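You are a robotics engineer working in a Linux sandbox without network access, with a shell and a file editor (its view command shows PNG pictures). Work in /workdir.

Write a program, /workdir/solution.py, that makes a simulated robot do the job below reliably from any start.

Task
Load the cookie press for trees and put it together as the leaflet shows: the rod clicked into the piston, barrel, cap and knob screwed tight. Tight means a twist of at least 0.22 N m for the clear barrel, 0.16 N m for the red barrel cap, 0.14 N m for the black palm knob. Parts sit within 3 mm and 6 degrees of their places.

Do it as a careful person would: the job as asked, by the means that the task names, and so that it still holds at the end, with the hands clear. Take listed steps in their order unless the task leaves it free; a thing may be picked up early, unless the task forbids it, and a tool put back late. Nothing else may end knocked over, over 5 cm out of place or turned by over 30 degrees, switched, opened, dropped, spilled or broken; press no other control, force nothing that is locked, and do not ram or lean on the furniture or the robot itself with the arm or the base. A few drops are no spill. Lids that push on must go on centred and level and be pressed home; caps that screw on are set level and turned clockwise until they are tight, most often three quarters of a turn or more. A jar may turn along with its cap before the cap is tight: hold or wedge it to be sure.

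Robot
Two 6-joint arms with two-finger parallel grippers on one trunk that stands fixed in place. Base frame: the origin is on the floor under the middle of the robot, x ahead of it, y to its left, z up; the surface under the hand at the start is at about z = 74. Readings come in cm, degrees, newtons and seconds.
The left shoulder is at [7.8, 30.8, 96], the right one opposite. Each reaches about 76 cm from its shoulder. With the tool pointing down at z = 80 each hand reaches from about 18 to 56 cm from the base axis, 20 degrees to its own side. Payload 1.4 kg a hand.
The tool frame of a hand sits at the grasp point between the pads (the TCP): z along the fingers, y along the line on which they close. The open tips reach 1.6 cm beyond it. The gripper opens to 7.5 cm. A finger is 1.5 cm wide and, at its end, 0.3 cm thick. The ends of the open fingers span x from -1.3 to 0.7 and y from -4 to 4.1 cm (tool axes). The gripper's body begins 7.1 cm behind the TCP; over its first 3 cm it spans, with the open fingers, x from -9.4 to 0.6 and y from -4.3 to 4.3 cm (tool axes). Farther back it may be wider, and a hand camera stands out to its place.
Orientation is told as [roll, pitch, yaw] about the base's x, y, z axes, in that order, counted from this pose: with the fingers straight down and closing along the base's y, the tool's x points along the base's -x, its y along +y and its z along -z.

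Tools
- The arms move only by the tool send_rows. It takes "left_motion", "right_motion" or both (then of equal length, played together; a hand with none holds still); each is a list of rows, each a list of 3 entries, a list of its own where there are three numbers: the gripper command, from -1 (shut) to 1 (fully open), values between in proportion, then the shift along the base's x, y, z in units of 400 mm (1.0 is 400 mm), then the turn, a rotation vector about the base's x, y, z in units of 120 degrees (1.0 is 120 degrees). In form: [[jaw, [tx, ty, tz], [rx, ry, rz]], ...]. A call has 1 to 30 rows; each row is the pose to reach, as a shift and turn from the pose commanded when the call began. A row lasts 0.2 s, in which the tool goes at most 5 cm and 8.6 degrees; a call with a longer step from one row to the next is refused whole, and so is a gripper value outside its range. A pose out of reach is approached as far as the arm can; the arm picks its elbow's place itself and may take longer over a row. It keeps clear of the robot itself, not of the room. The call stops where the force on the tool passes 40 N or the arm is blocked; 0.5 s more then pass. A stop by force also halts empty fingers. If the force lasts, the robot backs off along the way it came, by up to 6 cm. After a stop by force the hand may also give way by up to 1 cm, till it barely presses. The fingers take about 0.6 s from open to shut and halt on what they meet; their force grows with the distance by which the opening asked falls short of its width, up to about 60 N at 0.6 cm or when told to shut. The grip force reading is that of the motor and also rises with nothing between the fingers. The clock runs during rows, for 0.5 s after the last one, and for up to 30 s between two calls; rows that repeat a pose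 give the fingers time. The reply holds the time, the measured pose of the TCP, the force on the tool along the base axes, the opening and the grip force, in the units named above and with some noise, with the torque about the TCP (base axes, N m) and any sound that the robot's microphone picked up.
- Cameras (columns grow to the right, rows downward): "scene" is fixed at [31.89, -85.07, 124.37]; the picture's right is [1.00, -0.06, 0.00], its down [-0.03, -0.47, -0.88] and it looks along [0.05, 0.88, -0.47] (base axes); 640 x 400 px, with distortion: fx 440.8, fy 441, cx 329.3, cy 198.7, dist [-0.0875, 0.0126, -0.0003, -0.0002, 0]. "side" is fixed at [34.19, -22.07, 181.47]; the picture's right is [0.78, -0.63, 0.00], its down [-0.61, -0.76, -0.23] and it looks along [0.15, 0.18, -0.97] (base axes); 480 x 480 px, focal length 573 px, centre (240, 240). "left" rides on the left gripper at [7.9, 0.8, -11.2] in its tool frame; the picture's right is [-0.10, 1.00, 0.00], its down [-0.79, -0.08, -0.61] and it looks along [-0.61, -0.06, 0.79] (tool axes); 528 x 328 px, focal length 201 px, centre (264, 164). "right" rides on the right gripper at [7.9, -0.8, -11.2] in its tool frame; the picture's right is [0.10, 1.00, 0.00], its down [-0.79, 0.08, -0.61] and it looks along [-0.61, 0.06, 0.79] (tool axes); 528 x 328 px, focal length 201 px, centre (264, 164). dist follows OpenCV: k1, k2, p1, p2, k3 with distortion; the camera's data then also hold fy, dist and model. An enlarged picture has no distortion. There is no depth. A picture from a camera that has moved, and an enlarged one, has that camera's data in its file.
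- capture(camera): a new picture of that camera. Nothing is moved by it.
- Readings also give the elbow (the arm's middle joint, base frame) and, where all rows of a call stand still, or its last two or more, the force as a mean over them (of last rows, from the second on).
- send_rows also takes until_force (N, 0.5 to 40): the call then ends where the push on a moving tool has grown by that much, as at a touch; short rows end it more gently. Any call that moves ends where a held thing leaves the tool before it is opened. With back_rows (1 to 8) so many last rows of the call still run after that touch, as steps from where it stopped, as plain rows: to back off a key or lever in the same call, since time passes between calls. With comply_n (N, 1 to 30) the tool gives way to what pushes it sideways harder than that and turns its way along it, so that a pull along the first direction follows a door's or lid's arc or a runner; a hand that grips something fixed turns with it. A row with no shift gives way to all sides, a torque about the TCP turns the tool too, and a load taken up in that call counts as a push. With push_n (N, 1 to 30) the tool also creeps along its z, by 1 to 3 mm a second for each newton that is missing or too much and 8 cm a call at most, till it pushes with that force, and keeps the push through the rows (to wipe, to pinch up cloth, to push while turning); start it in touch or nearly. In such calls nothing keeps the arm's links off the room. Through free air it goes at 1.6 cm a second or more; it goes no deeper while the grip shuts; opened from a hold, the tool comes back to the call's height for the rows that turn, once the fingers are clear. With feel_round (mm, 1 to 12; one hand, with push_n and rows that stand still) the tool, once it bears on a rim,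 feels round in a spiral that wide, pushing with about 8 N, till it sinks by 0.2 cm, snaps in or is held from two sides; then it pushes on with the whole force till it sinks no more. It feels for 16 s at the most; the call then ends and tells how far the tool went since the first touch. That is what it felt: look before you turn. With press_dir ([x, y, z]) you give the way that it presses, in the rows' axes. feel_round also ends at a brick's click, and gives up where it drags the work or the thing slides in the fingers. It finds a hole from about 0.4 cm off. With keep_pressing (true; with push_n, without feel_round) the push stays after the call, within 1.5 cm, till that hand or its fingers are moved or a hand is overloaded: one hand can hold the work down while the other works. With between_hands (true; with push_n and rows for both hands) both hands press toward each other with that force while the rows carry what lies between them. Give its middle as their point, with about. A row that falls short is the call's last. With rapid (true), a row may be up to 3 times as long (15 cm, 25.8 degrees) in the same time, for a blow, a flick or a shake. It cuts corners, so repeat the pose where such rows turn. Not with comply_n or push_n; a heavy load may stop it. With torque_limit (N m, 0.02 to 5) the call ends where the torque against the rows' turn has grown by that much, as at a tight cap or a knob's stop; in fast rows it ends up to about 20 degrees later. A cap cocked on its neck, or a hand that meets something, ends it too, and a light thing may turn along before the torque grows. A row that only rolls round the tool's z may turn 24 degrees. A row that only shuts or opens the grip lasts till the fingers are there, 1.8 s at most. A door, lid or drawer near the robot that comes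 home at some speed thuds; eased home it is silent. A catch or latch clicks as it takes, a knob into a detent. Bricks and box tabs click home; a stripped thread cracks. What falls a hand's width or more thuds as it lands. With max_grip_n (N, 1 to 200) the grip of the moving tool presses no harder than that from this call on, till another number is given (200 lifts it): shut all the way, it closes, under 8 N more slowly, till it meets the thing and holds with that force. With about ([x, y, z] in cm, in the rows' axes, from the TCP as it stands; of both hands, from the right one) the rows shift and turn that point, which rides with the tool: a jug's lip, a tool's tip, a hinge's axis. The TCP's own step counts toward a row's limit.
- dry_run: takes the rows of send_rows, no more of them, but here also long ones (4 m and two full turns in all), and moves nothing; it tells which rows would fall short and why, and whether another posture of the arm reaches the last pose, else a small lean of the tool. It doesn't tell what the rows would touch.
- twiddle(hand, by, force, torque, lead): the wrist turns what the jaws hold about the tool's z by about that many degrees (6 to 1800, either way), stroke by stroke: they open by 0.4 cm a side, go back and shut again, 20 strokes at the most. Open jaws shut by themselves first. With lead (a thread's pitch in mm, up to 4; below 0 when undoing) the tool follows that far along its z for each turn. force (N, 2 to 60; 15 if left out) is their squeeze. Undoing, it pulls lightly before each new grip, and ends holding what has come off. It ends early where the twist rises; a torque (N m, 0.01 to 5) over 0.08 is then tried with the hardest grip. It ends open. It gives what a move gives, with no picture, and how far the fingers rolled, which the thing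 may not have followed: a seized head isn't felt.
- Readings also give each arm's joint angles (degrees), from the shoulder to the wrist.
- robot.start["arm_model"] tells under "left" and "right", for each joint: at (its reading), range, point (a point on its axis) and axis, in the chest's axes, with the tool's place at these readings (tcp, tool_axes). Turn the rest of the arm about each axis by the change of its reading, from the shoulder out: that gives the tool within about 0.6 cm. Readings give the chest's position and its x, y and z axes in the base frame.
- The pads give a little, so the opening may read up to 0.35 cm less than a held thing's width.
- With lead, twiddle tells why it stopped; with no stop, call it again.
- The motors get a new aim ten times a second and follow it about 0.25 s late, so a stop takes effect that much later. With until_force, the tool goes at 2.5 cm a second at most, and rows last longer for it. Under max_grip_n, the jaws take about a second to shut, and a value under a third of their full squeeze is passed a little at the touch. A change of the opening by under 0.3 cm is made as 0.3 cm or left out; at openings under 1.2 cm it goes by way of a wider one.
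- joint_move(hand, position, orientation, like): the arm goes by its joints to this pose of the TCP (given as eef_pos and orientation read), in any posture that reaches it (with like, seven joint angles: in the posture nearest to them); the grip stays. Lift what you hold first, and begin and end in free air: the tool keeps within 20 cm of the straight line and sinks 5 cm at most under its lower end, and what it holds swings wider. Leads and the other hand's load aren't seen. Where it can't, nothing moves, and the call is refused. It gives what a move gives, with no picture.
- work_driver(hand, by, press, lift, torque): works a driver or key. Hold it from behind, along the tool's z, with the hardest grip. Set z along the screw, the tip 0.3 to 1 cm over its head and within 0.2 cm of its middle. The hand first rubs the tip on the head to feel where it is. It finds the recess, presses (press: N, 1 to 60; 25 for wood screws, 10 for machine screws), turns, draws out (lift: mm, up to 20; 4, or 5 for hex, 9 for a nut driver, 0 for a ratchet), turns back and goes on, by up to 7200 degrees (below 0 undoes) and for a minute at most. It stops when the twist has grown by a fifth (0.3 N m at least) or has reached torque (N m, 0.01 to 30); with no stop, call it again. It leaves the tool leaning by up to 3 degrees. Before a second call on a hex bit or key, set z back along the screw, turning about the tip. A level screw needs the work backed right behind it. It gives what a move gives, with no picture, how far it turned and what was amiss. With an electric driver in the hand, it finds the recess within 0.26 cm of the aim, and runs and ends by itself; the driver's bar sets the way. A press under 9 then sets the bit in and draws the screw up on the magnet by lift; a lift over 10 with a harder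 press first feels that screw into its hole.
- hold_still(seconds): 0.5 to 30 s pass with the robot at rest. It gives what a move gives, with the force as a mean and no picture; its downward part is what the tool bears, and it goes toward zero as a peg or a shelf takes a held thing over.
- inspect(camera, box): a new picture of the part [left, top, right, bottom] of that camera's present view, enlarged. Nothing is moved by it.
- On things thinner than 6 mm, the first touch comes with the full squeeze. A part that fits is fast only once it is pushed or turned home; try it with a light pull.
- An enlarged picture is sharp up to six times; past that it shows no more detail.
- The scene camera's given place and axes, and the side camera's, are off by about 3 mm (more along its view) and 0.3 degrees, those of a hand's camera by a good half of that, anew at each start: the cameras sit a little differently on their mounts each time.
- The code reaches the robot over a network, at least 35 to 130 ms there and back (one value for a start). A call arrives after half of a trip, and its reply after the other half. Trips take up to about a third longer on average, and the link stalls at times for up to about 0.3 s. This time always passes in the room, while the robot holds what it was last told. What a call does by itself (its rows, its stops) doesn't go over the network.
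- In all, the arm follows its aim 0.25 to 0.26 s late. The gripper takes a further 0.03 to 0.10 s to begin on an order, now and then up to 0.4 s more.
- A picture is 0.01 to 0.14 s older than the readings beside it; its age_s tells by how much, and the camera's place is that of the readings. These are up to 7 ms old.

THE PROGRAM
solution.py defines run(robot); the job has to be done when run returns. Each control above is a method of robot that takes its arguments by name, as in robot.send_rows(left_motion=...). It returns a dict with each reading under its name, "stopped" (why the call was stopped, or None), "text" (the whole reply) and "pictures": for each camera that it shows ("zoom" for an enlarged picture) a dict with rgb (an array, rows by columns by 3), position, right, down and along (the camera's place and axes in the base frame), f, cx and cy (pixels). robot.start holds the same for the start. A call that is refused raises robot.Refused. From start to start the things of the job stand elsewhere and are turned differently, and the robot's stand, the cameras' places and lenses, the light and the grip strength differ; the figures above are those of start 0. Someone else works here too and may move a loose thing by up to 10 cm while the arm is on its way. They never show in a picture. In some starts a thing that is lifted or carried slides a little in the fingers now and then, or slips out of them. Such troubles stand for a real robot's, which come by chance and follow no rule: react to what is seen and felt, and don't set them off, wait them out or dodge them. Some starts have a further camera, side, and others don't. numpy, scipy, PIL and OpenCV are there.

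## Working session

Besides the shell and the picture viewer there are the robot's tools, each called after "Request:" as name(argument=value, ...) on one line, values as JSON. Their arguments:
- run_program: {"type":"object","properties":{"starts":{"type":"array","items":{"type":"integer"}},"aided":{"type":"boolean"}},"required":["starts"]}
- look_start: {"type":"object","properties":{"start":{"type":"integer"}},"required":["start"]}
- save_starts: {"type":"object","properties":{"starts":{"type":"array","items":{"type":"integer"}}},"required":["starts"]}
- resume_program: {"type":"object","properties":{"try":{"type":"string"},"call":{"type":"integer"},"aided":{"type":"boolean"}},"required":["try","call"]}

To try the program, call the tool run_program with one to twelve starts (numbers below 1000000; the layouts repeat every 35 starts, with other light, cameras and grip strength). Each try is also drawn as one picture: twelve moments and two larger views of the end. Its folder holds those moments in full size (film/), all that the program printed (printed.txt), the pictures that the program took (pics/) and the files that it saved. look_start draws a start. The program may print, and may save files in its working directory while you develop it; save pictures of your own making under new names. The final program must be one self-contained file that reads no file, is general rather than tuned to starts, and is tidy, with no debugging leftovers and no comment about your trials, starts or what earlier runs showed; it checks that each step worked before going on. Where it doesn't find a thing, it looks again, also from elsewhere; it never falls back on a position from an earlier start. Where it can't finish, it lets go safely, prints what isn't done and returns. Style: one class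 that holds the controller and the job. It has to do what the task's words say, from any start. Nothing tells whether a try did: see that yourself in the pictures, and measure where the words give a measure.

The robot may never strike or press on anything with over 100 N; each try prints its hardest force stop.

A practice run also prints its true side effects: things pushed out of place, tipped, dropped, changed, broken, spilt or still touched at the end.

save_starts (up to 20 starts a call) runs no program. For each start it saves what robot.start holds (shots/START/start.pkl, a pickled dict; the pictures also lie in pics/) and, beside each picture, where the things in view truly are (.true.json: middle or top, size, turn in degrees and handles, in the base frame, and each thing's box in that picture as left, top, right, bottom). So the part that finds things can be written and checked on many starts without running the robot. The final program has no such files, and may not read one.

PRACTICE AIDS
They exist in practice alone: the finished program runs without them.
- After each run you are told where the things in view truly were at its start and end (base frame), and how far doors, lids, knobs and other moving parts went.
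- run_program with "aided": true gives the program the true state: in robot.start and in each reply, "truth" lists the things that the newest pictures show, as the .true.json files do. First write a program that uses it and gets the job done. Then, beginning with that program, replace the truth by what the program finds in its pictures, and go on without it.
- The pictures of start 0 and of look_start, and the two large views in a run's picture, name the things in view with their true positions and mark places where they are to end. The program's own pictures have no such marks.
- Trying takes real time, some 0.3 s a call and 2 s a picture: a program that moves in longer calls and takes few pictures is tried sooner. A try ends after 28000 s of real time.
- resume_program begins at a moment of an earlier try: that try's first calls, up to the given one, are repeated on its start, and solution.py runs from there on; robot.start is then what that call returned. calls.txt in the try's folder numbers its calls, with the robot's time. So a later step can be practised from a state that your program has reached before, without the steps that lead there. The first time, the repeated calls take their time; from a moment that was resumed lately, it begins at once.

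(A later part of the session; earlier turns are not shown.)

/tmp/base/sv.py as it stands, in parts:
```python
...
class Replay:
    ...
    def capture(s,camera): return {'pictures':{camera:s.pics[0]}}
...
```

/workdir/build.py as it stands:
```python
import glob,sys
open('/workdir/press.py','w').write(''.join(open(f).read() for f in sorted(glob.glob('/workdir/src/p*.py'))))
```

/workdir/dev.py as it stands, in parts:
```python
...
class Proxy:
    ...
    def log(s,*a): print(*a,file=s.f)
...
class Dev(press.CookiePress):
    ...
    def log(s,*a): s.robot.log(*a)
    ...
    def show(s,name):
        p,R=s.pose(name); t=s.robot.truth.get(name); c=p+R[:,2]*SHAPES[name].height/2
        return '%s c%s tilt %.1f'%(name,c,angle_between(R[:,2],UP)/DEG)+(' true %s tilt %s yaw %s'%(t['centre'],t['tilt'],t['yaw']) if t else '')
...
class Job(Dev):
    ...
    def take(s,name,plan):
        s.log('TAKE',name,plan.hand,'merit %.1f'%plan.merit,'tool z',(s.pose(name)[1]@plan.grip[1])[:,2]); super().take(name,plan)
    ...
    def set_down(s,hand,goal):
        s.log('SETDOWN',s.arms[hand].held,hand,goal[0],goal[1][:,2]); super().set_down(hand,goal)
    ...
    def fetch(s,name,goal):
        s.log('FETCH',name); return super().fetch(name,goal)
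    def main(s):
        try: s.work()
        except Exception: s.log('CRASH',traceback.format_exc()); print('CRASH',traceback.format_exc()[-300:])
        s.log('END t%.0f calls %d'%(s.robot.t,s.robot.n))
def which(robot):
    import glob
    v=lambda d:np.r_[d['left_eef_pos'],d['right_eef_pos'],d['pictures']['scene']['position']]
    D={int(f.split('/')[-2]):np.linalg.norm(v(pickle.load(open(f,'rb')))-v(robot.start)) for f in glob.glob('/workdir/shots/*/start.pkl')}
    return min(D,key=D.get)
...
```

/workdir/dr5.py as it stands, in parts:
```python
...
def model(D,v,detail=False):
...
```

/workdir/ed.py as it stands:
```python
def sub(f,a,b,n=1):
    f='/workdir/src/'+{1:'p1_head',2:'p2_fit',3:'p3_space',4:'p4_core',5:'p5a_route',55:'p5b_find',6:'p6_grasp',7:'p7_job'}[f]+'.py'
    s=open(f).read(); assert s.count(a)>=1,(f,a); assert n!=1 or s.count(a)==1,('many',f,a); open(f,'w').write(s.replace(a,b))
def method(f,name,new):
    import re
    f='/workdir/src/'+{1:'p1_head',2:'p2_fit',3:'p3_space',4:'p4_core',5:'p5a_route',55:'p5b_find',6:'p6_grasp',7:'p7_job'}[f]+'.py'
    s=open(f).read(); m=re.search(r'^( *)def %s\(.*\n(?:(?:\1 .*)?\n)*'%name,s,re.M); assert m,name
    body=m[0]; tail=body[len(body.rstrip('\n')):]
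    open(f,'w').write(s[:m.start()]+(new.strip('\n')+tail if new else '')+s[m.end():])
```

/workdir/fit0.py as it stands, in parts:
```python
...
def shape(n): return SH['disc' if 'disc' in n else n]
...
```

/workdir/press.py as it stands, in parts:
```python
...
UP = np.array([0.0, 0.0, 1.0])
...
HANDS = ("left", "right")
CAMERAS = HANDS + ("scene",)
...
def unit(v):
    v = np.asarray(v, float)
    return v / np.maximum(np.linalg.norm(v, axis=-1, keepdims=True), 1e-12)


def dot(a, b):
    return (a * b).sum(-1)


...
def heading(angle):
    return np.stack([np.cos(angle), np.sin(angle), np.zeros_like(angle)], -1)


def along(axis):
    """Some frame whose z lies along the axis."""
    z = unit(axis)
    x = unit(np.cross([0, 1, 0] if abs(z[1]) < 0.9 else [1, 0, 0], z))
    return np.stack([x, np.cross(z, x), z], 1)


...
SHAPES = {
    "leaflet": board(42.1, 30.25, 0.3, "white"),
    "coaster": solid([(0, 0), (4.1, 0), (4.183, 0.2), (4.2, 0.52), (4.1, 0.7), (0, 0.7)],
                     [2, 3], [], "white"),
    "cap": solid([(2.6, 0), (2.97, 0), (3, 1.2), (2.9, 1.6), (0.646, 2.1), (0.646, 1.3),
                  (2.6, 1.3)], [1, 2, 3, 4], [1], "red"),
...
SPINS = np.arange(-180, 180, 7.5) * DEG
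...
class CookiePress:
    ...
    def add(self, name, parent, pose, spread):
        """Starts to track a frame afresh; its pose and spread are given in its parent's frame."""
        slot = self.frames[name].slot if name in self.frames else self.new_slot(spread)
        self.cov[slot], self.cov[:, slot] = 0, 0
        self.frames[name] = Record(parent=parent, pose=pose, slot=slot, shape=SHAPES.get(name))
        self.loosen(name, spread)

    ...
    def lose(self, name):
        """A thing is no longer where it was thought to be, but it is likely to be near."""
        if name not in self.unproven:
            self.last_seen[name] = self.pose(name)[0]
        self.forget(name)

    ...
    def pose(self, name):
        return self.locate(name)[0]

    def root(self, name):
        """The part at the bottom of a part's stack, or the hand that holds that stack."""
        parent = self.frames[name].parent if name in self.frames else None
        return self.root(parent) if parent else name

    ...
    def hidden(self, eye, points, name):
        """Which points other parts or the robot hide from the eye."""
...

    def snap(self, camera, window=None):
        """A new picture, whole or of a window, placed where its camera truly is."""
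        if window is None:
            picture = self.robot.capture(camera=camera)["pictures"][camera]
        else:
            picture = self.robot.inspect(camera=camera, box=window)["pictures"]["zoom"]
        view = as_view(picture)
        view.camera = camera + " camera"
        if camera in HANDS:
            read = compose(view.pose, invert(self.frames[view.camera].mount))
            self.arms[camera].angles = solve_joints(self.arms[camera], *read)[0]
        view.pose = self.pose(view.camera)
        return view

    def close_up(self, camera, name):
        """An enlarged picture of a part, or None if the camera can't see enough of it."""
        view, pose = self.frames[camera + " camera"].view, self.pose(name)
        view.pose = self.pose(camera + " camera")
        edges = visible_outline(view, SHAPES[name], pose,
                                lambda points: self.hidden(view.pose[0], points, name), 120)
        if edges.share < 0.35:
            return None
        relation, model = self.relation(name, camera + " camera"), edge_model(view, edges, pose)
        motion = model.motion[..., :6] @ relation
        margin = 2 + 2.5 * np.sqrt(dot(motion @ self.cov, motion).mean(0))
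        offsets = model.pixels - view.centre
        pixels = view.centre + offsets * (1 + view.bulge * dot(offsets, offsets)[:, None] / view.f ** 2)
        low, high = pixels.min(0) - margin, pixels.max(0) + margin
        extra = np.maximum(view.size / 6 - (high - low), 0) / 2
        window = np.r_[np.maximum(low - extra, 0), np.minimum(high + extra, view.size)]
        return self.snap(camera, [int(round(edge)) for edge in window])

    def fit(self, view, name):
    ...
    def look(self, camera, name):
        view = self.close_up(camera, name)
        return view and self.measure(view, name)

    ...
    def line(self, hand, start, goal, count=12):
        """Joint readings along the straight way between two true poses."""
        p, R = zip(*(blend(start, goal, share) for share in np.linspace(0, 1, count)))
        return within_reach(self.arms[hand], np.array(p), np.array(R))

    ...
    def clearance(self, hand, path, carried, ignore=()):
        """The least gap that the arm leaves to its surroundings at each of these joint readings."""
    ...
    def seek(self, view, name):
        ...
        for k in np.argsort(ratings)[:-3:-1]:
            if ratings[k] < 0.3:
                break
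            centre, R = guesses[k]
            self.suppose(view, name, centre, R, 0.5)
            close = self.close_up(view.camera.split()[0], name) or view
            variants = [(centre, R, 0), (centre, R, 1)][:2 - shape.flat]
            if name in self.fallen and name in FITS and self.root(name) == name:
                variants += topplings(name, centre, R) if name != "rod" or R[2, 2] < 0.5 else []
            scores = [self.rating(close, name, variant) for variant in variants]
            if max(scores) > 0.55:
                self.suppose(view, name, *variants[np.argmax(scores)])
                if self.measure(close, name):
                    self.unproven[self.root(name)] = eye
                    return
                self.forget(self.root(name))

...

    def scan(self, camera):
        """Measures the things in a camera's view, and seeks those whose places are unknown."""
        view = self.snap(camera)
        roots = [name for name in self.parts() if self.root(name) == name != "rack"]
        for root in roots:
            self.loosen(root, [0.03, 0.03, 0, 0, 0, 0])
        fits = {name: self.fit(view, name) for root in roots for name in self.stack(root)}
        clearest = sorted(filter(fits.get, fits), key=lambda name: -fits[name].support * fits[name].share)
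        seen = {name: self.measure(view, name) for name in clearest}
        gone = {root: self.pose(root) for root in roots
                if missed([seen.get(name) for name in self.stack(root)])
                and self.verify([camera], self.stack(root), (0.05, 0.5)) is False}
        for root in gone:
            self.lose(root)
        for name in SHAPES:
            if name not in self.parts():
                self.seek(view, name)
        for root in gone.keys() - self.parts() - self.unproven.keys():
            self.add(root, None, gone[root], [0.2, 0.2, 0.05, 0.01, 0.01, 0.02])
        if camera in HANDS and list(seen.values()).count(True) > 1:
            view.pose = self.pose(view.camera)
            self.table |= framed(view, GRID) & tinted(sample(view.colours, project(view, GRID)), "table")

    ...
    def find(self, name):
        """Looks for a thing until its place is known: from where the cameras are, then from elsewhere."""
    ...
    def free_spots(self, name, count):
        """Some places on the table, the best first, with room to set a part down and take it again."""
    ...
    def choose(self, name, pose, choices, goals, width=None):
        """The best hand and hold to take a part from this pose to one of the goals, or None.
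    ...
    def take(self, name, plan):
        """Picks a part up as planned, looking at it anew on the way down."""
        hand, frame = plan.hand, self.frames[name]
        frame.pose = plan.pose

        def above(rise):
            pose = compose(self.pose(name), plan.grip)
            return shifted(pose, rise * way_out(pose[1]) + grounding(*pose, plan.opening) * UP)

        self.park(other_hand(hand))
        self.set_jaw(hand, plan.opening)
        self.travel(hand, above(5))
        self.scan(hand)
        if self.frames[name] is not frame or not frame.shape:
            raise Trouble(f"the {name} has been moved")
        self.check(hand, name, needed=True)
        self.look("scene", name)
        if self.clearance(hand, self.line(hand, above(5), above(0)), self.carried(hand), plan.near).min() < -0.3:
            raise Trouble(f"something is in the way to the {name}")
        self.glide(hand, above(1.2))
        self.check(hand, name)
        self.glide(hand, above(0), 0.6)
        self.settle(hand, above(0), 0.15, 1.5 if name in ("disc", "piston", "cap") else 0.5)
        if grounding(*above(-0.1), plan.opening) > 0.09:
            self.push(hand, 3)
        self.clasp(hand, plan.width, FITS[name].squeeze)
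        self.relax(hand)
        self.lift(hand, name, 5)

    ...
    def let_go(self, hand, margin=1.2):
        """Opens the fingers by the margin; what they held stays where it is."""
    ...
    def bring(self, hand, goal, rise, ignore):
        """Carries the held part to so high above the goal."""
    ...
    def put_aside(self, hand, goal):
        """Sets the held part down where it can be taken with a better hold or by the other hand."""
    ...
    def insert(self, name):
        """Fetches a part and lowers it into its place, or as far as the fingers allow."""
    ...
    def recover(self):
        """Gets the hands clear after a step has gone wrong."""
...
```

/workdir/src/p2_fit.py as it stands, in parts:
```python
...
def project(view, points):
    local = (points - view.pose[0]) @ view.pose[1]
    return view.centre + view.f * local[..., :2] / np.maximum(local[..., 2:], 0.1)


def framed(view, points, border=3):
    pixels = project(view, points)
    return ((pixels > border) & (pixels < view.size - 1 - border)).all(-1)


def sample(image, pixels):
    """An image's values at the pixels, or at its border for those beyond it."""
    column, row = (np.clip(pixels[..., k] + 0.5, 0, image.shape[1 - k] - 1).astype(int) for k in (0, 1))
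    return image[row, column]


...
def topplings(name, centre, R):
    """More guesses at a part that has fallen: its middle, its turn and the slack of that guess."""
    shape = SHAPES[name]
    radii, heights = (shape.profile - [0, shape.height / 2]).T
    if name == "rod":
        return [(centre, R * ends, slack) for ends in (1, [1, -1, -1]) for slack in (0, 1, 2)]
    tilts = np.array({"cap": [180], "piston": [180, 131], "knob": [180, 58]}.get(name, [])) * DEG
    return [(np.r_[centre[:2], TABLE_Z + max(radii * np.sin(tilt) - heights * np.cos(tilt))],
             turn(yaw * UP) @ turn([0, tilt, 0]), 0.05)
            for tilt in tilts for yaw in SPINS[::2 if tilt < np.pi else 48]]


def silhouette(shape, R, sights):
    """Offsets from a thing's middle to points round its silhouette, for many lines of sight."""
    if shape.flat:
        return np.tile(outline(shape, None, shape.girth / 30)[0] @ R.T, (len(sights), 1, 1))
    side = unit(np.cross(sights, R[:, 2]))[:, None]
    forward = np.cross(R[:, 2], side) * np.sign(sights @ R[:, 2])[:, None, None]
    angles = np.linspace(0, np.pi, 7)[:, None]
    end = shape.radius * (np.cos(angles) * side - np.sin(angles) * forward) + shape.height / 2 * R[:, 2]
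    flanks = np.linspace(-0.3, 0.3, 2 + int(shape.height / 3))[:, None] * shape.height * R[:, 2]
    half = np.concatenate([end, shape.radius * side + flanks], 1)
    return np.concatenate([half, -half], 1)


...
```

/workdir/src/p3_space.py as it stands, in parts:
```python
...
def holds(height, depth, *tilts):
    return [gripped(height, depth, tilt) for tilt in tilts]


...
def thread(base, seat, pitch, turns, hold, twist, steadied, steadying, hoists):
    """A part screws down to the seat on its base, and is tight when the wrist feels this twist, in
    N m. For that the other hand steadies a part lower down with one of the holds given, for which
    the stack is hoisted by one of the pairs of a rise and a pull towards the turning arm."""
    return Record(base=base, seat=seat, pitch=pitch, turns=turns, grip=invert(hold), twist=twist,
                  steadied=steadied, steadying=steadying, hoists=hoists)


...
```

View /workdir/v/m.png

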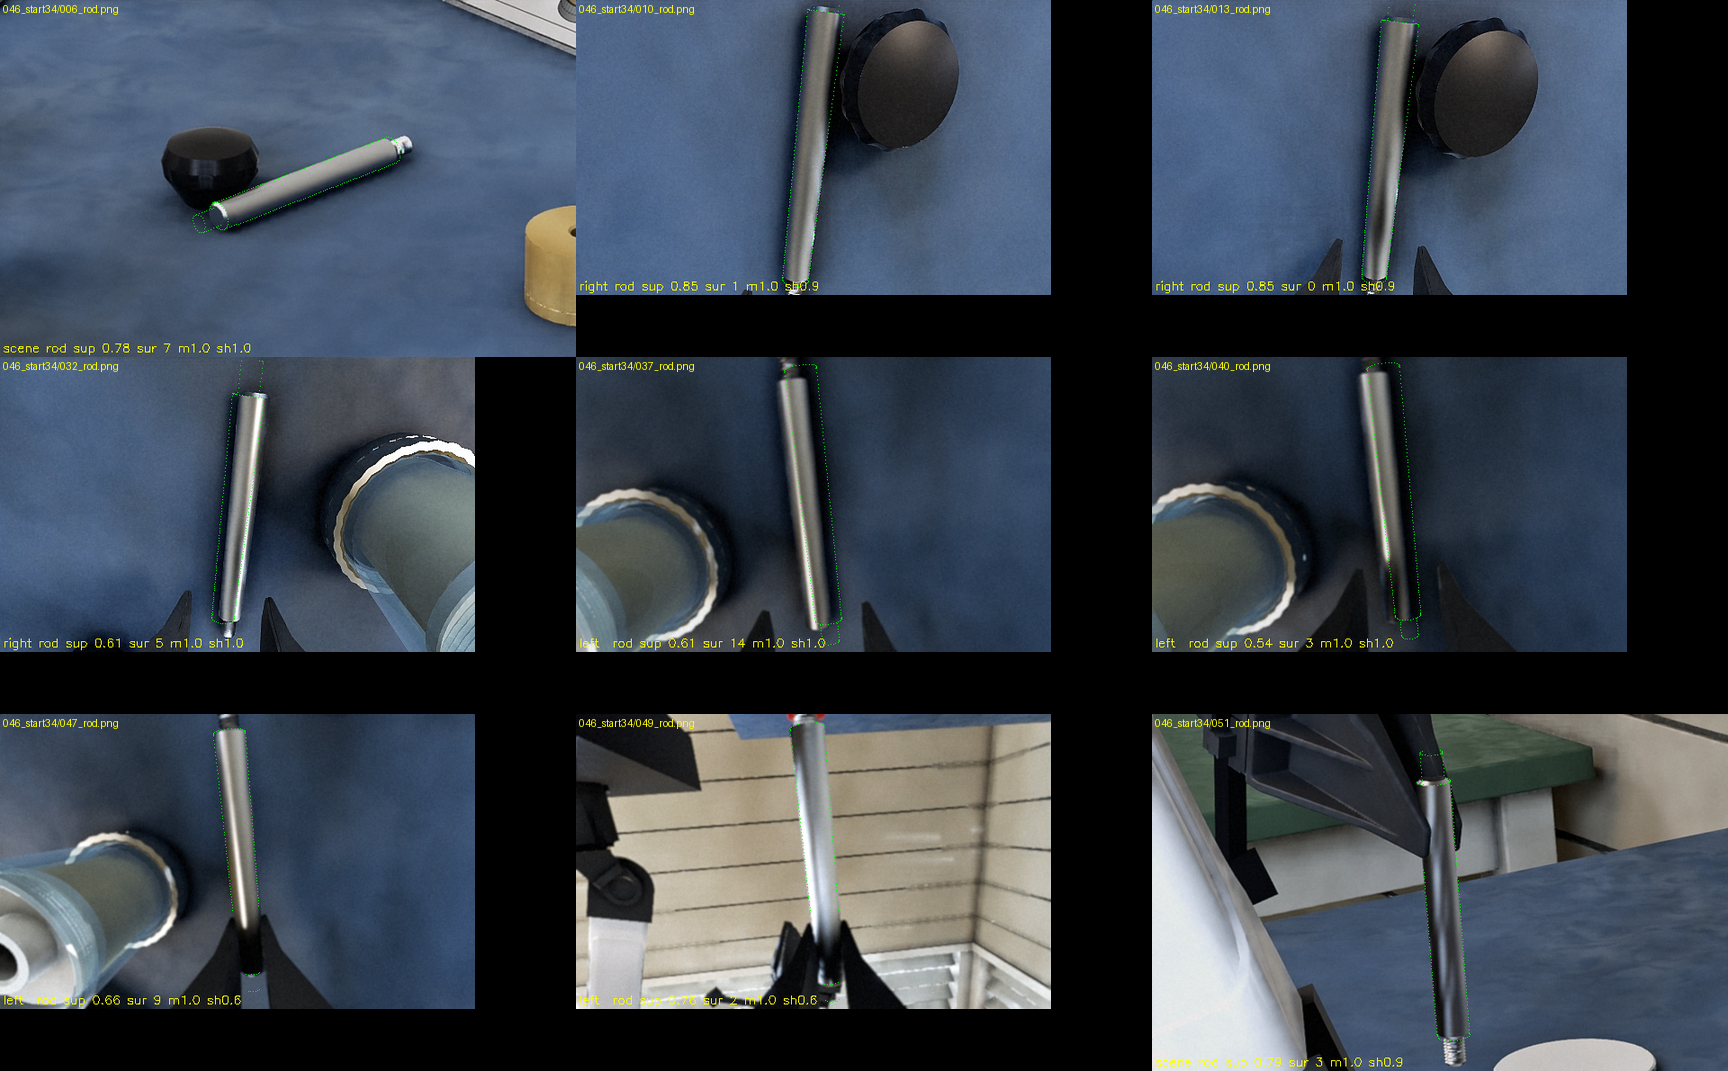

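```bash
cd /workdir; python - <<'EOF'
from ed import *
sub(2,'''def silhouette(shape, R, sights):''','''def stub_contrast(view, end, outward):
    """How much the picture stands out where a rod whose shank ends here would have its thread."""
    axes = np.array([outward, unit(np.cross(outward, end - view.pose[0]))])
    inner, outer = (sample(view.tone, project(view, end + np.array(list(product(*places))) @ axes))
                    for places in (((0.4, 0.55, 0.7, 0.85, 1), (-0.2, 0, 0.2)), ((0.4, 0.7, 1, 1.3), (-0.8, 0.8))))
    return np.linalg.norm(inner[:, None] - outer, axis=2).min(1).mean()


def silhouette(shape, R, sights):''')
sub(2,'''        return [(centre, R * ends, slack) for ends in (1, [1, -1, -1]) for slack in (0, 1, 2)]
''','''        return [(centre, R * [1, -1, -1], 0), (centre, R, 2)] * bool(R[2, 2] < 0.5)
''')
sub(55,'''                variants += topplings(name, centre, R) if name != "rod" or R[2, 2] < 0.5 else []
''','''                variants += topplings(name, centre, R)
''')
sub(55,'''    def scan(self, camera):''','''    def mind_stub(self):
        """Looks at which end a rod that has fallen has its thread. True if it is the other one."""
        (p, R), shank, vote = self.pose("rod"), SHAPES["rod"].profile[2, 1], 0
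        ends = p + np.outer([-1.2, 0, shank, shank + 1.2], R[:, 2])
        for camera in CAMERAS:
            view = self.frames[camera + " camera"].view
            view.pose = self.pose(camera + " camera")
            if (framed(view, ends) & ~self.hidden(view.pose[0], ends, "rod")).all() and abs(
                    unit(p - view.pose[0]) @ R[:, 2]) < 0.8:
                view = self.snap(camera, window(view, project(view, ends), 12))
                vote += stub_contrast(view, ends[1], -R[:, 2]) - stub_contrast(view, ends[2], R[:, 2])
        if vote > 1:
            self.add("rod", None, (ends[2], R * [1, -1, -1]), [0.3, 0.3, 0.1, 0.02, 0.02, 0.03])
        return vote > 1

    def scan(self, camera):''')
sub(4,'''        margin = 2 + 2.5 * np.sqrt(dot(motion @ self.cov, motion).mean(0))
        offsets = model.pixels - view.centre
        pixels = view.centre + offsets * (1 + view.bulge * dot(offsets, offsets)[:, None] / view.f ** 2)
        low, high = pixels.min(0) - margin, pixels.max(0) + margin
        extra = np.maximum(view.size / 6 - (high - low), 0) / 2
        window = np.r_[np.maximum(low - extra, 0), np.minimum(high + extra, view.size)]
        return self.snap(camera, [int(round(edge)) for edge in window])
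''','''        margin = 2 + 2.5 * np.sqrt(dot(motion @ self.cov, motion).mean(0))
        return self.snap(camera, window(view, model.pixels, margin))
''')
sub(4,'''    def snap(self, camera, window=None):
        """A new picture, whole or of a window, placed where its camera truly is."""
        if window is None:''','''    def snap(self, camera, edges=None):
        """A new picture, whole or of a window, placed where its camera truly is."""
        if edges is None:''')
sub(4,"box=window)","box=edges)")
sub(2,'''def sample(image, pixels):''','''def window(view, pixels, margin):
    """The edges of the part of the camera's own picture that is to be enlarged to show these pixels."""
    offsets = pixels - view.centre
    pixels = view.centre + offsets * (1 + view.bulge * dot(offsets, offsets)[:, None] / view.f ** 2)
    low, high = pixels.min(0) - margin, pixels.max(0) + margin
    extra = np.maximum(view.size / 6 - (high - low), 0) / 2
    return [int(round(edge)) for edge in np.r_[np.maximum(low - extra, 0), np.minimum(high + extra, view.size)]]


def sample(image, pixels):''')
sub(6,'''        self.look("scene", name)
        if self.clearance(hand, self.line(hand, above(5)''','''        self.look("scene", name)
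        if name == "rod" and name in self.fallen and self.pose(name)[1][2, 2] < 0.8 and self.mind_stub():
            return
        if self.clearance(hand, self.line(hand, above(5)''')
EOF
python build.py
cat > exdrop.py <<'EOF'
from dev import *
class X(Job):
    def mind_stub(s):
        old=press.stub_contrast
        def spy(v,e,o): r=old(v,e,o); s.log('   STUB',v.camera,'%.1f'%r); return r
        press.stub_contrast=spy
        try: r=super().mind_stub()
        finally: press.stub_contrast=old
        s.log('STUBFLIP',r); return r
    def turn_over(s,name): s.log('TURNOVER',s.show(name)); super().turn_over(name)
    def drop(s,name):
        rng=s.rng; s.find(name); shape=SHAPES[name]; spots=s.free_spots(name,4); spots=[spots[rng.integers(len(spots))]]+spots
        if name in('cap','piston'):
            band=shape.profile[shape.profile[:,0]>shape.radius-.09].mean(0)
            goals=[((q+9*UP-band[1]*along(a)[:,2],along(a)),0,[]) for q in spots[:2] for a in unit(heading(SPINS[::4])-.6*UP)]
            plan=s.choose(name,s.pose(name),holds(band[1],.9,47,42),goals,2*band[0])
            if not plan: return s.log('NOPLAN to invert',name)
            s.take(name,plan); hand=plan.hand; s.bring(hand,*plan.goal)
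        else:
            goal=((spots[0]+rng.uniform(8,16)*UP,along(UP+rng.normal(size=3)*.2)),1,[]); hand=s.fetch(name,goal); s.bring(hand,*goal)
        s.let_go(hand,.8); s.lose(name); s.fallen.add(name); s.log('INJECT',name); s.recover()
    def regain(s,name):
        spot=s.__dict__.setdefault('spot',s.free_spots('ring',1)[0]); goal=((spot+10*UP,np.eye(3)),2,[]); hand=s.fetch(name,goal); s.bring(hand,*goal); s.robot.capture(camera='scene'); s.log('RESULT',s.show(name))
    def stow(s,name):
        hand=s.root(name)
        if hand in HANDS:
            if name=='rod':
                s.find('holder'); s.set_down(hand,(s.pose('holder')[0]+.6*UP,np.eye(3))) if 0 else s.put_aside(hand,((s.spot+10*UP,np.eye(3)),2,[]))
            else: s.set_down(hand,(s.free_spots(name,3)[-1],np.eye(3)))
    def steps(s): return [('survey',s.survey)]+[(f.__name__+' '+n,f,n) for n in s.names for f in (s.drop,s.regain,s.stow)]
    def attempt(s,title,step,*a):
        super().attempt(title,step,*a); return True
def run(robot,names):
    s=X(robot); k=which(robot); s.rng=np.random.default_rng(k); s.names=names[k%len(names)]; LIMIT[0]=17; s.main()
EOF
cat > solution.py <<'EOF'
import sys; sys.path.insert(0,'/workdir')
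import exdrop
def run(robot): exdrop.run(robot,[['rod','knob'],['knob','rod'],['rod','cap'],['knob','piston']])
EOF
```

```text
(no output)
```

Request:
run_program(starts=[0,1,2,3,4,5,6,7], aided=true)

```text
start 0: the program ran to its end; ended at 514 s after 301 calls; force stops 0; side effects: cp knob on the floor; picture: runs/047_start0/film.png
truly, at the start (base frame, cm): foot ring middle [47.3, -2.7, 75.3], turned -17.0 degrees; green tree disc middle [39.0, 31.0, 76.3], turned -90.0 degrees; dough log middle [58.7, 9.8, 77.8], turned 96.0 degrees; white piston middle [39.5, 10.5, 75.1], turned 33.0 degrees; orange stop collar middle [33.0, -26.9, 75.2], turned 61.0 degrees; clear barrel middle [48.3, 10.8, 76.6], turned 106.0 degrees; steel rod middle [55.0, -12.0, 80.1], turned -90.0 degrees; red barrel cap middle [46.9, -37.3, 75.0], turned -166.0 degrees; black palm knob middle [49.4, -21.6, 75.4], turned 46.0 degrees; yellow star disc middle [39.0, 39.5, 76.3], turned -90.0 degrees; pink heart disc middle [39.0, 22.5, 76.3], turned -90.0 degrees; white coaster middle [54.0, 35.0, 74.3], turned -90.0 degrees
truly, at the end (base frame, cm): foot ring middle [47.3, -2.7, 75.3], turned -17.0 degrees; green tree disc middle [39.0, 31.0, 76.3], turned -90.0 degrees; dough log middle [58.7, 9.8, 77.8], turned 96.0 degrees; white piston middle [41.9, 10.6, 75.1], turned 96.0 degrees; orange stop collar middle [33.0, -26.9, 75.2], turned 61.0 degrees; clear barrel middle [48.3, 10.8, 76.6], turned 106.0 degrees; steel rod middle [27.0, -5.4, 74.6], turned 46.0 degrees; red barrel cap middle [46.9, -37.3, 75.0], turned -166.0 degrees; black palm knob middle [97.1, -95.8, 1.4], turned 124.0 degrees; pink heart disc middle [39.0, 22.5, 76.3],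 turned -90.0 degrees; yellow star disc middle [39.0, 39.5, 76.3], turned -90.0 degrees; white coaster middle [54.0, 35.0, 74.3], turned -90.0 degrees
Trouble with 'regain knob': the knob is nowhere to be seen
Trouble with 'regain knob': the knob is nowhere to be seen
Trouble with 'regain knob': the knob is nowhere to be seen
CRASH press.py", line 1039, in snap
    picture = self.robot.capture(camera=camera)["pictures"][camera]
              ~~~~~~~~~~~~~~~~~~^^^^^^^^^^^^^^^
  File "/workdir/dev.py", line 26, in call
    if time.time()-T0>60*LIMIT[0]: raise TimeUp()
                                   ^^^^^^^^^^^^^^
dev.TimeUp

start 1: the program ran to its end; ended at 241 s after 181 calls; force stops 0; side effects: none; picture: runs/047_start1/film.png
truly, at the start (base frame, cm): foot ring middle [42.3, -8.4, 75.3], turned 22.0 degrees; green tree disc middle [34.0, 26.0, 76.3], turned -90.0 degrees; dough log middle [54.6, 11.9, 77.8], turned 69.0 degrees; white piston middle [33.0, 1.6, 75.1], turned 140.0 degrees; orange stop collar middle [45.1, -22.1, 75.2], turned -52.0 degrees; clear barrel middle [45.5, 12.9, 76.6], turned 66.0 degrees; steel rod middle [50.0, -17.0, 80.1], turned -90.0 degrees; red barrel cap middle [30.2, -39.8, 75.0], turned -98.0 degrees; black palm knob middle [36.1, -24.6, 75.4], turned 138.0 degrees; pink heart disc middle [34.0, 17.5, 76.3], turned -90.0 degrees; yellow star disc middle [34.0, 34.5, 76.3], turned -90.0 degrees; white coaster middle [49.0, 30.0, 74.3], turned -90.0 degrees
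truly, at the end (base frame, cm): foot ring middle [42.3, -8.4, 75.3], turned 22.0 degrees; green tree disc middle [34.0, 26.0, 76.3], turned -90.0 degrees; dough log middle [54.6, 11.9, 77.8], turned 69.0 degrees; white piston middle [33.0, 1.6, 75.1], turned 140.0 degrees; orange stop collar middle [45.1, -22.1, 75.2], turned -52.0 degrees; clear barrel middle [45.5, 12.9, 76.6], turned 66.0 degrees; steel rod middle [30.0, -9.9, 74.6], turned -44.0 degrees; red barrel cap middle [30.2, -39.8, 75.0], turned -98.0 degrees; black palm knob middle [29.4, 8.1, 75.4], turned -42.0 degrees; yellow star disc middle [34.0, 34.5, 76.3], turned -90.0 degrees; pink heart disc middle [34.0, 17.5, 76.3], turned -90.0 degrees; white coaster middle [49.0, 30.0, 74.3], turned -90.0 degrees
The cookie press is ready.

start 2: the program ran to its end; ended at 446 s after 292 calls; force stops 0; side effects: cp head is still touched; picture: runs/047_start2/film.png
truly, at the start (base frame, cm): foot ring middle [47.3, -17.6, 75.3], turned -151.0 degrees; green tree disc middle [33.6, 15.4, 76.3], turned -88.0 degrees; dough log middle [56.4, -14.3, 77.8], turned 121.0 degrees; white piston middle [34.2, -23.7, 75.1], turned 160.0 degrees; orange stop collar middle [46.1, -7.4, 75.2], turned 62.0 degrees; clear barrel middle [39.4, 0.6, 76.6], turned -14.0 degrees; steel rod middle [50.0, -27.0, 80.1], turned -90.0 degrees; red barrel cap middle [45.9, -46.8, 75.0], turned 8.0 degrees; black palm knob middle [36.0, -50.5, 75.4], turned 64.0 degrees; yellow star disc middle [34.0, 24.5, 76.3], turned -90.0 degrees; white coaster middle [49.0, 20.0, 74.3], turned -90.0 degrees; pink heart disc middle [34.0, 7.5, 76.3], turned -90.0 degrees
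truly, at the end (base frame, cm): foot ring middle [47.3, -17.6, 75.3], turned -151.0 degrees; green tree disc middle [33.6, 15.4, 76.3], turned -88.0 degrees; dough log middle [56.4, -14.3, 77.8], turned 121.0 degrees; white piston middle [34.2, -23.7, 75.1], turned 160.0 degrees; orange stop collar middle [46.1, -7.4, 75.2], turned 62.0 degrees; clear barrel middle [39.4, 0.6, 76.6], turned -14.0 degrees; red barrel cap middle [29.2, -4.4, 75.1], turned 83.0 degrees; black palm knob middle [36.0, -50.5, 75.4], turned 64.0 degrees; pink heart disc middle [34.0, 7.5, 76.3], turned -90.0 degrees; yellow star disc middle [34.0, 24.5, 76.3], turned -90.0 degrees; white coaster middle [49.0, 20.0, 74.3], turned -90.0 degrees; leaflet middle [72.6, -16.3, 87.3], turned -88.0 degrees
Trouble with 'regain rod': no hand can take the rod
Trouble with 'regain rod': the left hand shut to 0.0 cm instead of 1.1
Trouble with 'regain rod': the left hand shut to 0.0 cm instead of 1.1
Trouble with 'regain rod': the left hand shut to 0.0 cm instead of 1.1
Trouble with 'regain rod': the rod has been moved
Trouble with 'regain rod': the rod has been moved
Trouble with 'regain rod': the rod is not where it was
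Trouble with 'regain rod': the right hand shut to 2.0 cm instead of 1.1
CRASH  self.note(self.robot.send_rows(**{hand + "_motion": rows}, **options))
              ~~~~~~~~~~~~~~~~~~~~^^^^^^^^^^^^^^^^^^^^^^^^^^^^^^^^^^^^^^^
  File "/workdir/dev.py", line 26, in call
    if time.time()-T0>60*LIMIT[0]: raise TimeUp()
                                   ^^^^^^^^^^^^^^
dev.TimeUp

start 3: the program ran to its end; ended at 501 s after 283 calls; force stops 0; side effects: cp knob on the floor; picture: runs/047_start3/film.png
truly, at the start (base frame, cm): foot ring middle [60.2, -13.3, 75.3], turned 75.0 degrees; green tree disc middle [39.3, 40.4, 76.3], turned -88.0 degrees; dough log middle [44.6, 35.1, 76.6], turned 61.0 degrees; white piston middle [51.7, 13.9, 75.1], turned -17.0 degrees; orange stop collar middle [50.3, -13.9, 75.2], turned -33.0 degrees; clear barrel middle [30.8, 39.7, 76.6], turned -46.0 degrees; steel rod middle [55.0, -2.0, 80.1], turned -90.0 degrees; red barrel cap middle [46.5, -35.0, 75.0], turned -44.0 degrees; black palm knob middle [39.8, 10.2, 75.4], turned 120.0 degrees; yellow star disc middle [39.0, 49.5, 76.3], turned -90.0 degrees; pink heart disc middle [34.3, 30.1, 74.7], turned -107.0 degrees; white coaster middle [53.5, 37.9, 74.3], turned -84.0 degrees
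truly, at the end (base frame, cm): foot ring middle [60.2, -13.3, 75.3], turned 75.0 degrees; green tree disc middle [39.3, 40.4, 76.3], turned -88.0 degrees; dough log middle [44.6, 35.1, 76.6], turned 61.0 degrees; white piston middle [51.7, 13.9, 75.1], turned -17.0 degrees; orange stop collar middle [50.3, -13.9, 75.2], turned -33.0 degrees; clear barrel middle [30.8, 39.7, 76.6], turned -46.0 degrees; steel rod middle [55.0, -2.0, 80.1], turned -90.0 degrees; red barrel cap middle [46.5, -35.0, 75.0], turned -44.0 degrees; black palm knob middle [-19.6, 22.9, 1.8], turned -63.0 degrees; pink heart disc middle [34.3, 30.1, 74.7], turned -107.0 degrees; yellow star disc middle [39.0, 49.5, 76.3], turned -90.0 degrees; white coaster middle [53.5, 37.9, 74.3], turned -84.0 degrees
Trouble with 'regain knob': the knob is nowhere to be seen
Trouble with 'regain knob': the knob is nowhere to be seen
Trouble with 'regain knob': the knob is nowhere to be seen
CRASH press.py", line 1039, in snap
    picture = self.robot.capture(camera=camera)["pictures"][camera]
              ~~~~~~~~~~~~~~~~~~^^^^^^^^^^^^^^^
  File "/workdir/dev.py", line 26, in call
    if time.time()-T0>60*LIMIT[0]: raise TimeUp()
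                                   ^^^^^^^^^^^^^^
dev.TimeUp

start 4: the program ran to its end; ended at 543 s after 394 calls; force stops 0; side effects: none; picture: runs/047_start4/film.png
truly, at the start (base frame, cm): foot ring middle [25.3, 6.4, 75.3], turned -177.0 degrees; green tree disc middle [34.0, 26.0, 76.3], turned -90.0 degrees; dough log middle [50.2, 41.3, 77.8], turned 143.0 degrees; white piston middle [47.0, 5.5, 75.1], turned -89.0 degrees; orange stop collar middle [55.5, -3.8, 75.2], turned 49.0 degrees; clear barrel middle [36.6, 3.8, 76.6], turned 31.0 degrees; steel rod middle [50.0, -17.0, 80.1], turned -90.0 degrees; red barrel cap middle [30.5, -14.0, 75.0], turned -170.0 degrees; black palm knob middle [57.0, -19.5, 75.4], turned 90.0 degrees; pink heart disc middle [34.0, 17.5, 76.3], turned -90.0 degrees; yellow star disc middle [34.0, 34.5, 76.3], turned -90.0 degrees; white coaster middle [49.0, 30.0, 74.3], turned -90.0 degrees
truly, at the end (base frame, cm): foot ring middle [25.3, 6.4, 75.3], turned -177.0 degrees; green tree disc middle [34.0, 26.0, 76.3], turned -90.0 degrees; dough log middle [50.2, 41.3, 77.8], turned 143.0 degrees; white piston middle [47.0, 5.5, 75.1], turned -89.0 degrees; orange stop collar middle [55.5, -3.8, 75.2], turned 49.0 degrees; clear barrel middle [36.6, 3.8, 76.6], turned 31.0 degrees; steel rod middle [34.8, -4.5, 74.6], turned -136.0 degrees; red barrel cap middle [30.5, -14.0, 75.0], turned -170.0 degrees; black palm knob middle [28.6, -1.1, 75.8], turned -95.0 degrees; yellow star disc middle [34.0, 34.5, 76.3], turned -90.0 degrees; pink heart disc middle [34.0, 17.5, 76.3], turned -90.0 degrees; white coaster middle [49.0, 30.0, 74.3], turned -90.0 degrees
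Trouble with 'regain rod': the rod slipped out of the left hand
Trouble with 'regain knob': the knob can't be got into a hand
Trouble with 'regain knob': no hand can take the knob
Trouble with 'regain knob': no hand can take the knob
Trouble with 'regain knob': no hand can take the knob
Trouble with 'regain knob': no hand can take the knob
Trouble with 'regain knob': no hand can take the knob
Trouble with 'regain knob': no hand can take the knob
CRASH  self.note(self.robot.send_rows(**{hand + "_motion": rows}, **options))
              ~~~~~~~~~~~~~~~~~~~~^^^^^^^^^^^^^^^^^^^^^^^^^^^^^^^^^^^^^^^
  File "/workdir/dev.py", line 26, in call
    if time.time()-T0>60*LIMIT[0]: raise TimeUp()
                                   ^^^^^^^^^^^^^^
dev.TimeUp

start 5: the program ran to its end; ended at 337 s after 224 calls; force stops 0; side effects: none; picture: runs/047_start5/film.png
truly, at the start (base frame, cm): foot ring middle [30.5, -13.5, 75.3], turned -171.0 degrees; green tree disc middle [34.0, 26.0, 76.3], turned -90.0 degrees; dough log middle [25.5, 4.9, 77.8], turned 73.0 degrees; white piston middle [27.1, -23.6, 75.1], turned 139.0 degrees; orange stop collar middle [47.0, -10.2, 75.2], turned -66.0 degrees; clear barrel middle [47.0, 3.9, 76.6], turned 77.0 degrees; steel rod middle [50.0, -17.0, 80.1], turned -90.0 degrees; red barrel cap middle [40.9, -25.4, 75.0], turned 87.0 degrees; black palm knob middle [29.8, -31.8, 75.4], turned -60.0 degrees; pink heart disc middle [34.0, 17.5, 76.3], turned -90.0 degrees; yellow star disc middle [34.0, 34.5, 76.3], turned -90.0 degrees; white coaster middle [49.0, 30.0, 74.3], turned -90.0 degrees
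truly, at the end (base frame, cm): foot ring middle [30.5, -13.7, 75.3], turned -171.0 degrees; green tree disc middle [34.0, 26.0, 76.3], turned -90.0 degrees; dough log middle [25.5, 4.9, 77.8], turned 73.0 degrees; white piston middle [27.1, -23.6, 75.1], turned 139.0 degrees; orange stop collar middle [51.2, -10.9, 75.2], turned -66.0 degrees; clear barrel middle [47.0, 3.9, 76.6], turned 77.0 degrees; steel rod middle [28.1, -0.4, 74.6], turned -43.0 degrees; red barrel cap middle [40.9, -25.4, 75.0], turned 87.0 degrees; black palm knob middle [51.5, -8.0, 75.8], turned -75.0 degrees; yellow star disc middle [34.0, 34.5, 76.3], turned -90.0 degrees; pink heart disc middle [34.0, 17.5, 76.3], turned -90.0 degrees; white coaster middle [49.0, 30.0, 74.3], turned -90.0 degrees
Trouble with 'regain knob': no hand can take the knob
Trouble with 'regain knob': no hand can take the knob
Trouble with 'regain knob': no hand can take the knob
Trouble with 'regain knob': no hand can take the knob
Trouble with 'regain knob': no hand can take the knob
Trouble with 'regain knob': no hand can take the knob
Trouble with 'regain knob': no hand can take the knob
Trouble with 'regain knob': no hand can take the knob
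Trouble with 'regain rod': the rod has been moved
Trouble with 'regain rod': the rod has been moved
Trouble with 'regain rod': the rod has been moved
Trouble with 'regain rod': the rod has been moved
Trouble with 'regain rod': the rod has been moved
Trouble with 'regain rod': the rod has been moved
Trouble with 'regain rod': the rod has been moved
Trouble with 'regain rod': the rod has been moved
The cookie press is ready.

start 6: the program ran to its end; ended at 539 s after 382 calls; force stops 0; side effects: none; picture: runs/047_start6/film.png
truly, at the start (base frame, cm): foot ring middle [59.2, 27.4, 75.3], turned -153.0 degrees; green tree disc middle [39.0, 41.0, 76.3], turned -90.0 degrees; dough log middle [43.0, 21.3, 77.8], turned 4.0 degrees; white piston middle [53.9, 13.3, 75.1], turned 140.0 degrees; orange stop collar middle [56.9, -8.4, 75.2], turned -94.0 degrees; clear barrel middle [31.2, 39.7, 76.6], turned -76.0 degrees; steel rod middle [55.0, -2.0, 80.1], turned -90.0 degrees; red barrel cap middle [34.6, -9.1, 75.0], turned -12.0 degrees; black palm knob middle [51.5, -15.5, 75.4], turned -66.0 degrees; pink heart disc middle [39.0, 32.5, 76.3], turned -90.0 degrees; yellow star disc middle [39.0, 49.5, 76.3], turned -90.0 degrees; white coaster middle [54.0, 45.0, 74.3], turned -90.0 degrees
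truly, at the end (base frame, cm): foot ring middle [59.2, 27.4, 75.3], turned -153.0 degrees; green tree disc middle [39.0, 41.0, 76.3], turned -90.0 degrees; dough log middle [43.0, 21.3, 77.8], turned 4.0 degrees; white piston middle [53.9, 13.3, 75.1], turned 140.0 degrees; orange stop collar middle [56.9, -8.4, 75.2], turned -94.0 degrees; clear barrel middle [31.2, 39.7, 76.6], turned -76.0 degrees; steel rod middle [30.0, -1.7, 74.6], turned -91.0 degrees; red barrel cap middle [34.0, 7.1, 75.0], turned -22.0 degrees; black palm knob middle [51.5, -15.5, 75.4], turned -66.0 degrees; pink heart disc middle [39.0, 32.5, 76.3], turned -90.0 degrees; yellow star disc middle [39.0, 49.5, 76.3], turned -90.0 degrees; white coaster middle [54.0, 45.0, 74.3], turned -90.0 degrees
Trouble with 'regain rod': no hand can take the rod
Trouble with 'regain rod': no hand can take the rod
Trouble with 'regain rod': no hand can take the rod
Trouble with 'regain rod': no hand can take the rod
Trouble with 'regain rod': no hand can take the rod
Trouble with 'regain rod': no hand can take the rod
Trouble with 'regain cap': the cap can't be got into a hand
Trouble with 'regain cap': the cap is not where it was
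CRASH  self.note(self.robot.send_rows(**{hand + "_motion": rows}, **options))
              ~~~~~~~~~~~~~~~~~~~~^^^^^^^^^^^^^^^^^^^^^^^^^^^^^^^^^^^^^^^
  File "/workdir/dev.py", line 26, in call
    if time.time()-T0>60*LIMIT[0]: raise TimeUp()
                                   ^^^^^^^^^^^^^^
dev.TimeUp

start 7: the program ran to its end; ended at 544 s after 321 calls; force stops 0; side effects: cp knob on the floor; picture: runs/047_start7/film.png
truly, at the start (base frame, cm): foot ring middle [32.4, -3.1, 75.3], turned -176.0 degrees; green tree disc middle [39.4, 35.6, 76.3], turned -88.0 degrees; dough log middle [66.4, 17.6, 77.8], turned 92.0 degrees; white piston middle [55.9, 14.6, 75.1], turned 139.0 degrees; orange stop collar middle [45.7, -11.2, 75.2], turned -46.0 degrees; clear barrel middle [35.3, 9.3, 76.6], turned 90.0 degrees; steel rod middle [55.0, -7.0, 80.1], turned -90.0 degrees; red barrel cap middle [53.8, 0.1, 75.0], turned 90.0 degrees; black palm knob middle [46.9, -27.9, 75.4], turned 167.0 degrees; yellow star disc middle [39.0, 44.5, 76.3], turned -90.0 degrees; pink heart disc middle [39.0, 27.5, 76.3], turned -90.0 degrees; white coaster middle [54.0, 40.0, 74.3], turned -90.0 degrees
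truly, at the end (base frame, cm): foot ring middle [32.4, -3.1, 75.3], turned -176.0 degrees; green tree disc middle [39.4, 35.6, 76.3], turned -88.0 degrees; dough log middle [66.4, 17.6, 77.8], turned 92.0 degrees; white piston middle [55.9, 14.6, 75.1], turned 139.0 degrees; orange stop collar middle [45.7, -11.2, 75.2], turned -46.0 degrees; clear barrel middle [35.3, 9.3, 76.6], turned 90.0 degrees; steel rod middle [55.0, -7.0, 80.1], turned -90.0 degrees; red barrel cap middle [53.8, 0.1, 75.0], turned 90.0 degrees; yellow star disc middle [39.0, 44.5, 76.3], turned -90.0 degrees; pink heart disc middle [39.0, 27.5, 76.3], turned -90.0 degrees; white coaster middle [54.0, 40.0, 74.3], turned -90.0 degrees
Trouble with 'drop knob': the knob has been moved
Trouble with 'drop knob': the knob has been moved
Trouble with 'regain knob': the knob is nowhere to be seen
Trouble with 'regain knob': the knob is nowhere to be seen
Trouble with 'regain knob': the knob is nowhere to be seen
Trouble with 'regain knob': the knob is nowhere to be seen
CRASH press.py", line 1039, in snap
    picture = self.robot.capture(camera=camera)["pictures"][camera]
              ~~~~~~~~~~~~~~~~~~^^^^^^^^^^^^^^^
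  File "/workdir/dev.py", line 26, in call
    if time.time()-T0>60*LIMIT[0]: raise TimeUp()
                                   ^^^^^^^^^^^^^^
dev.TimeUp
```

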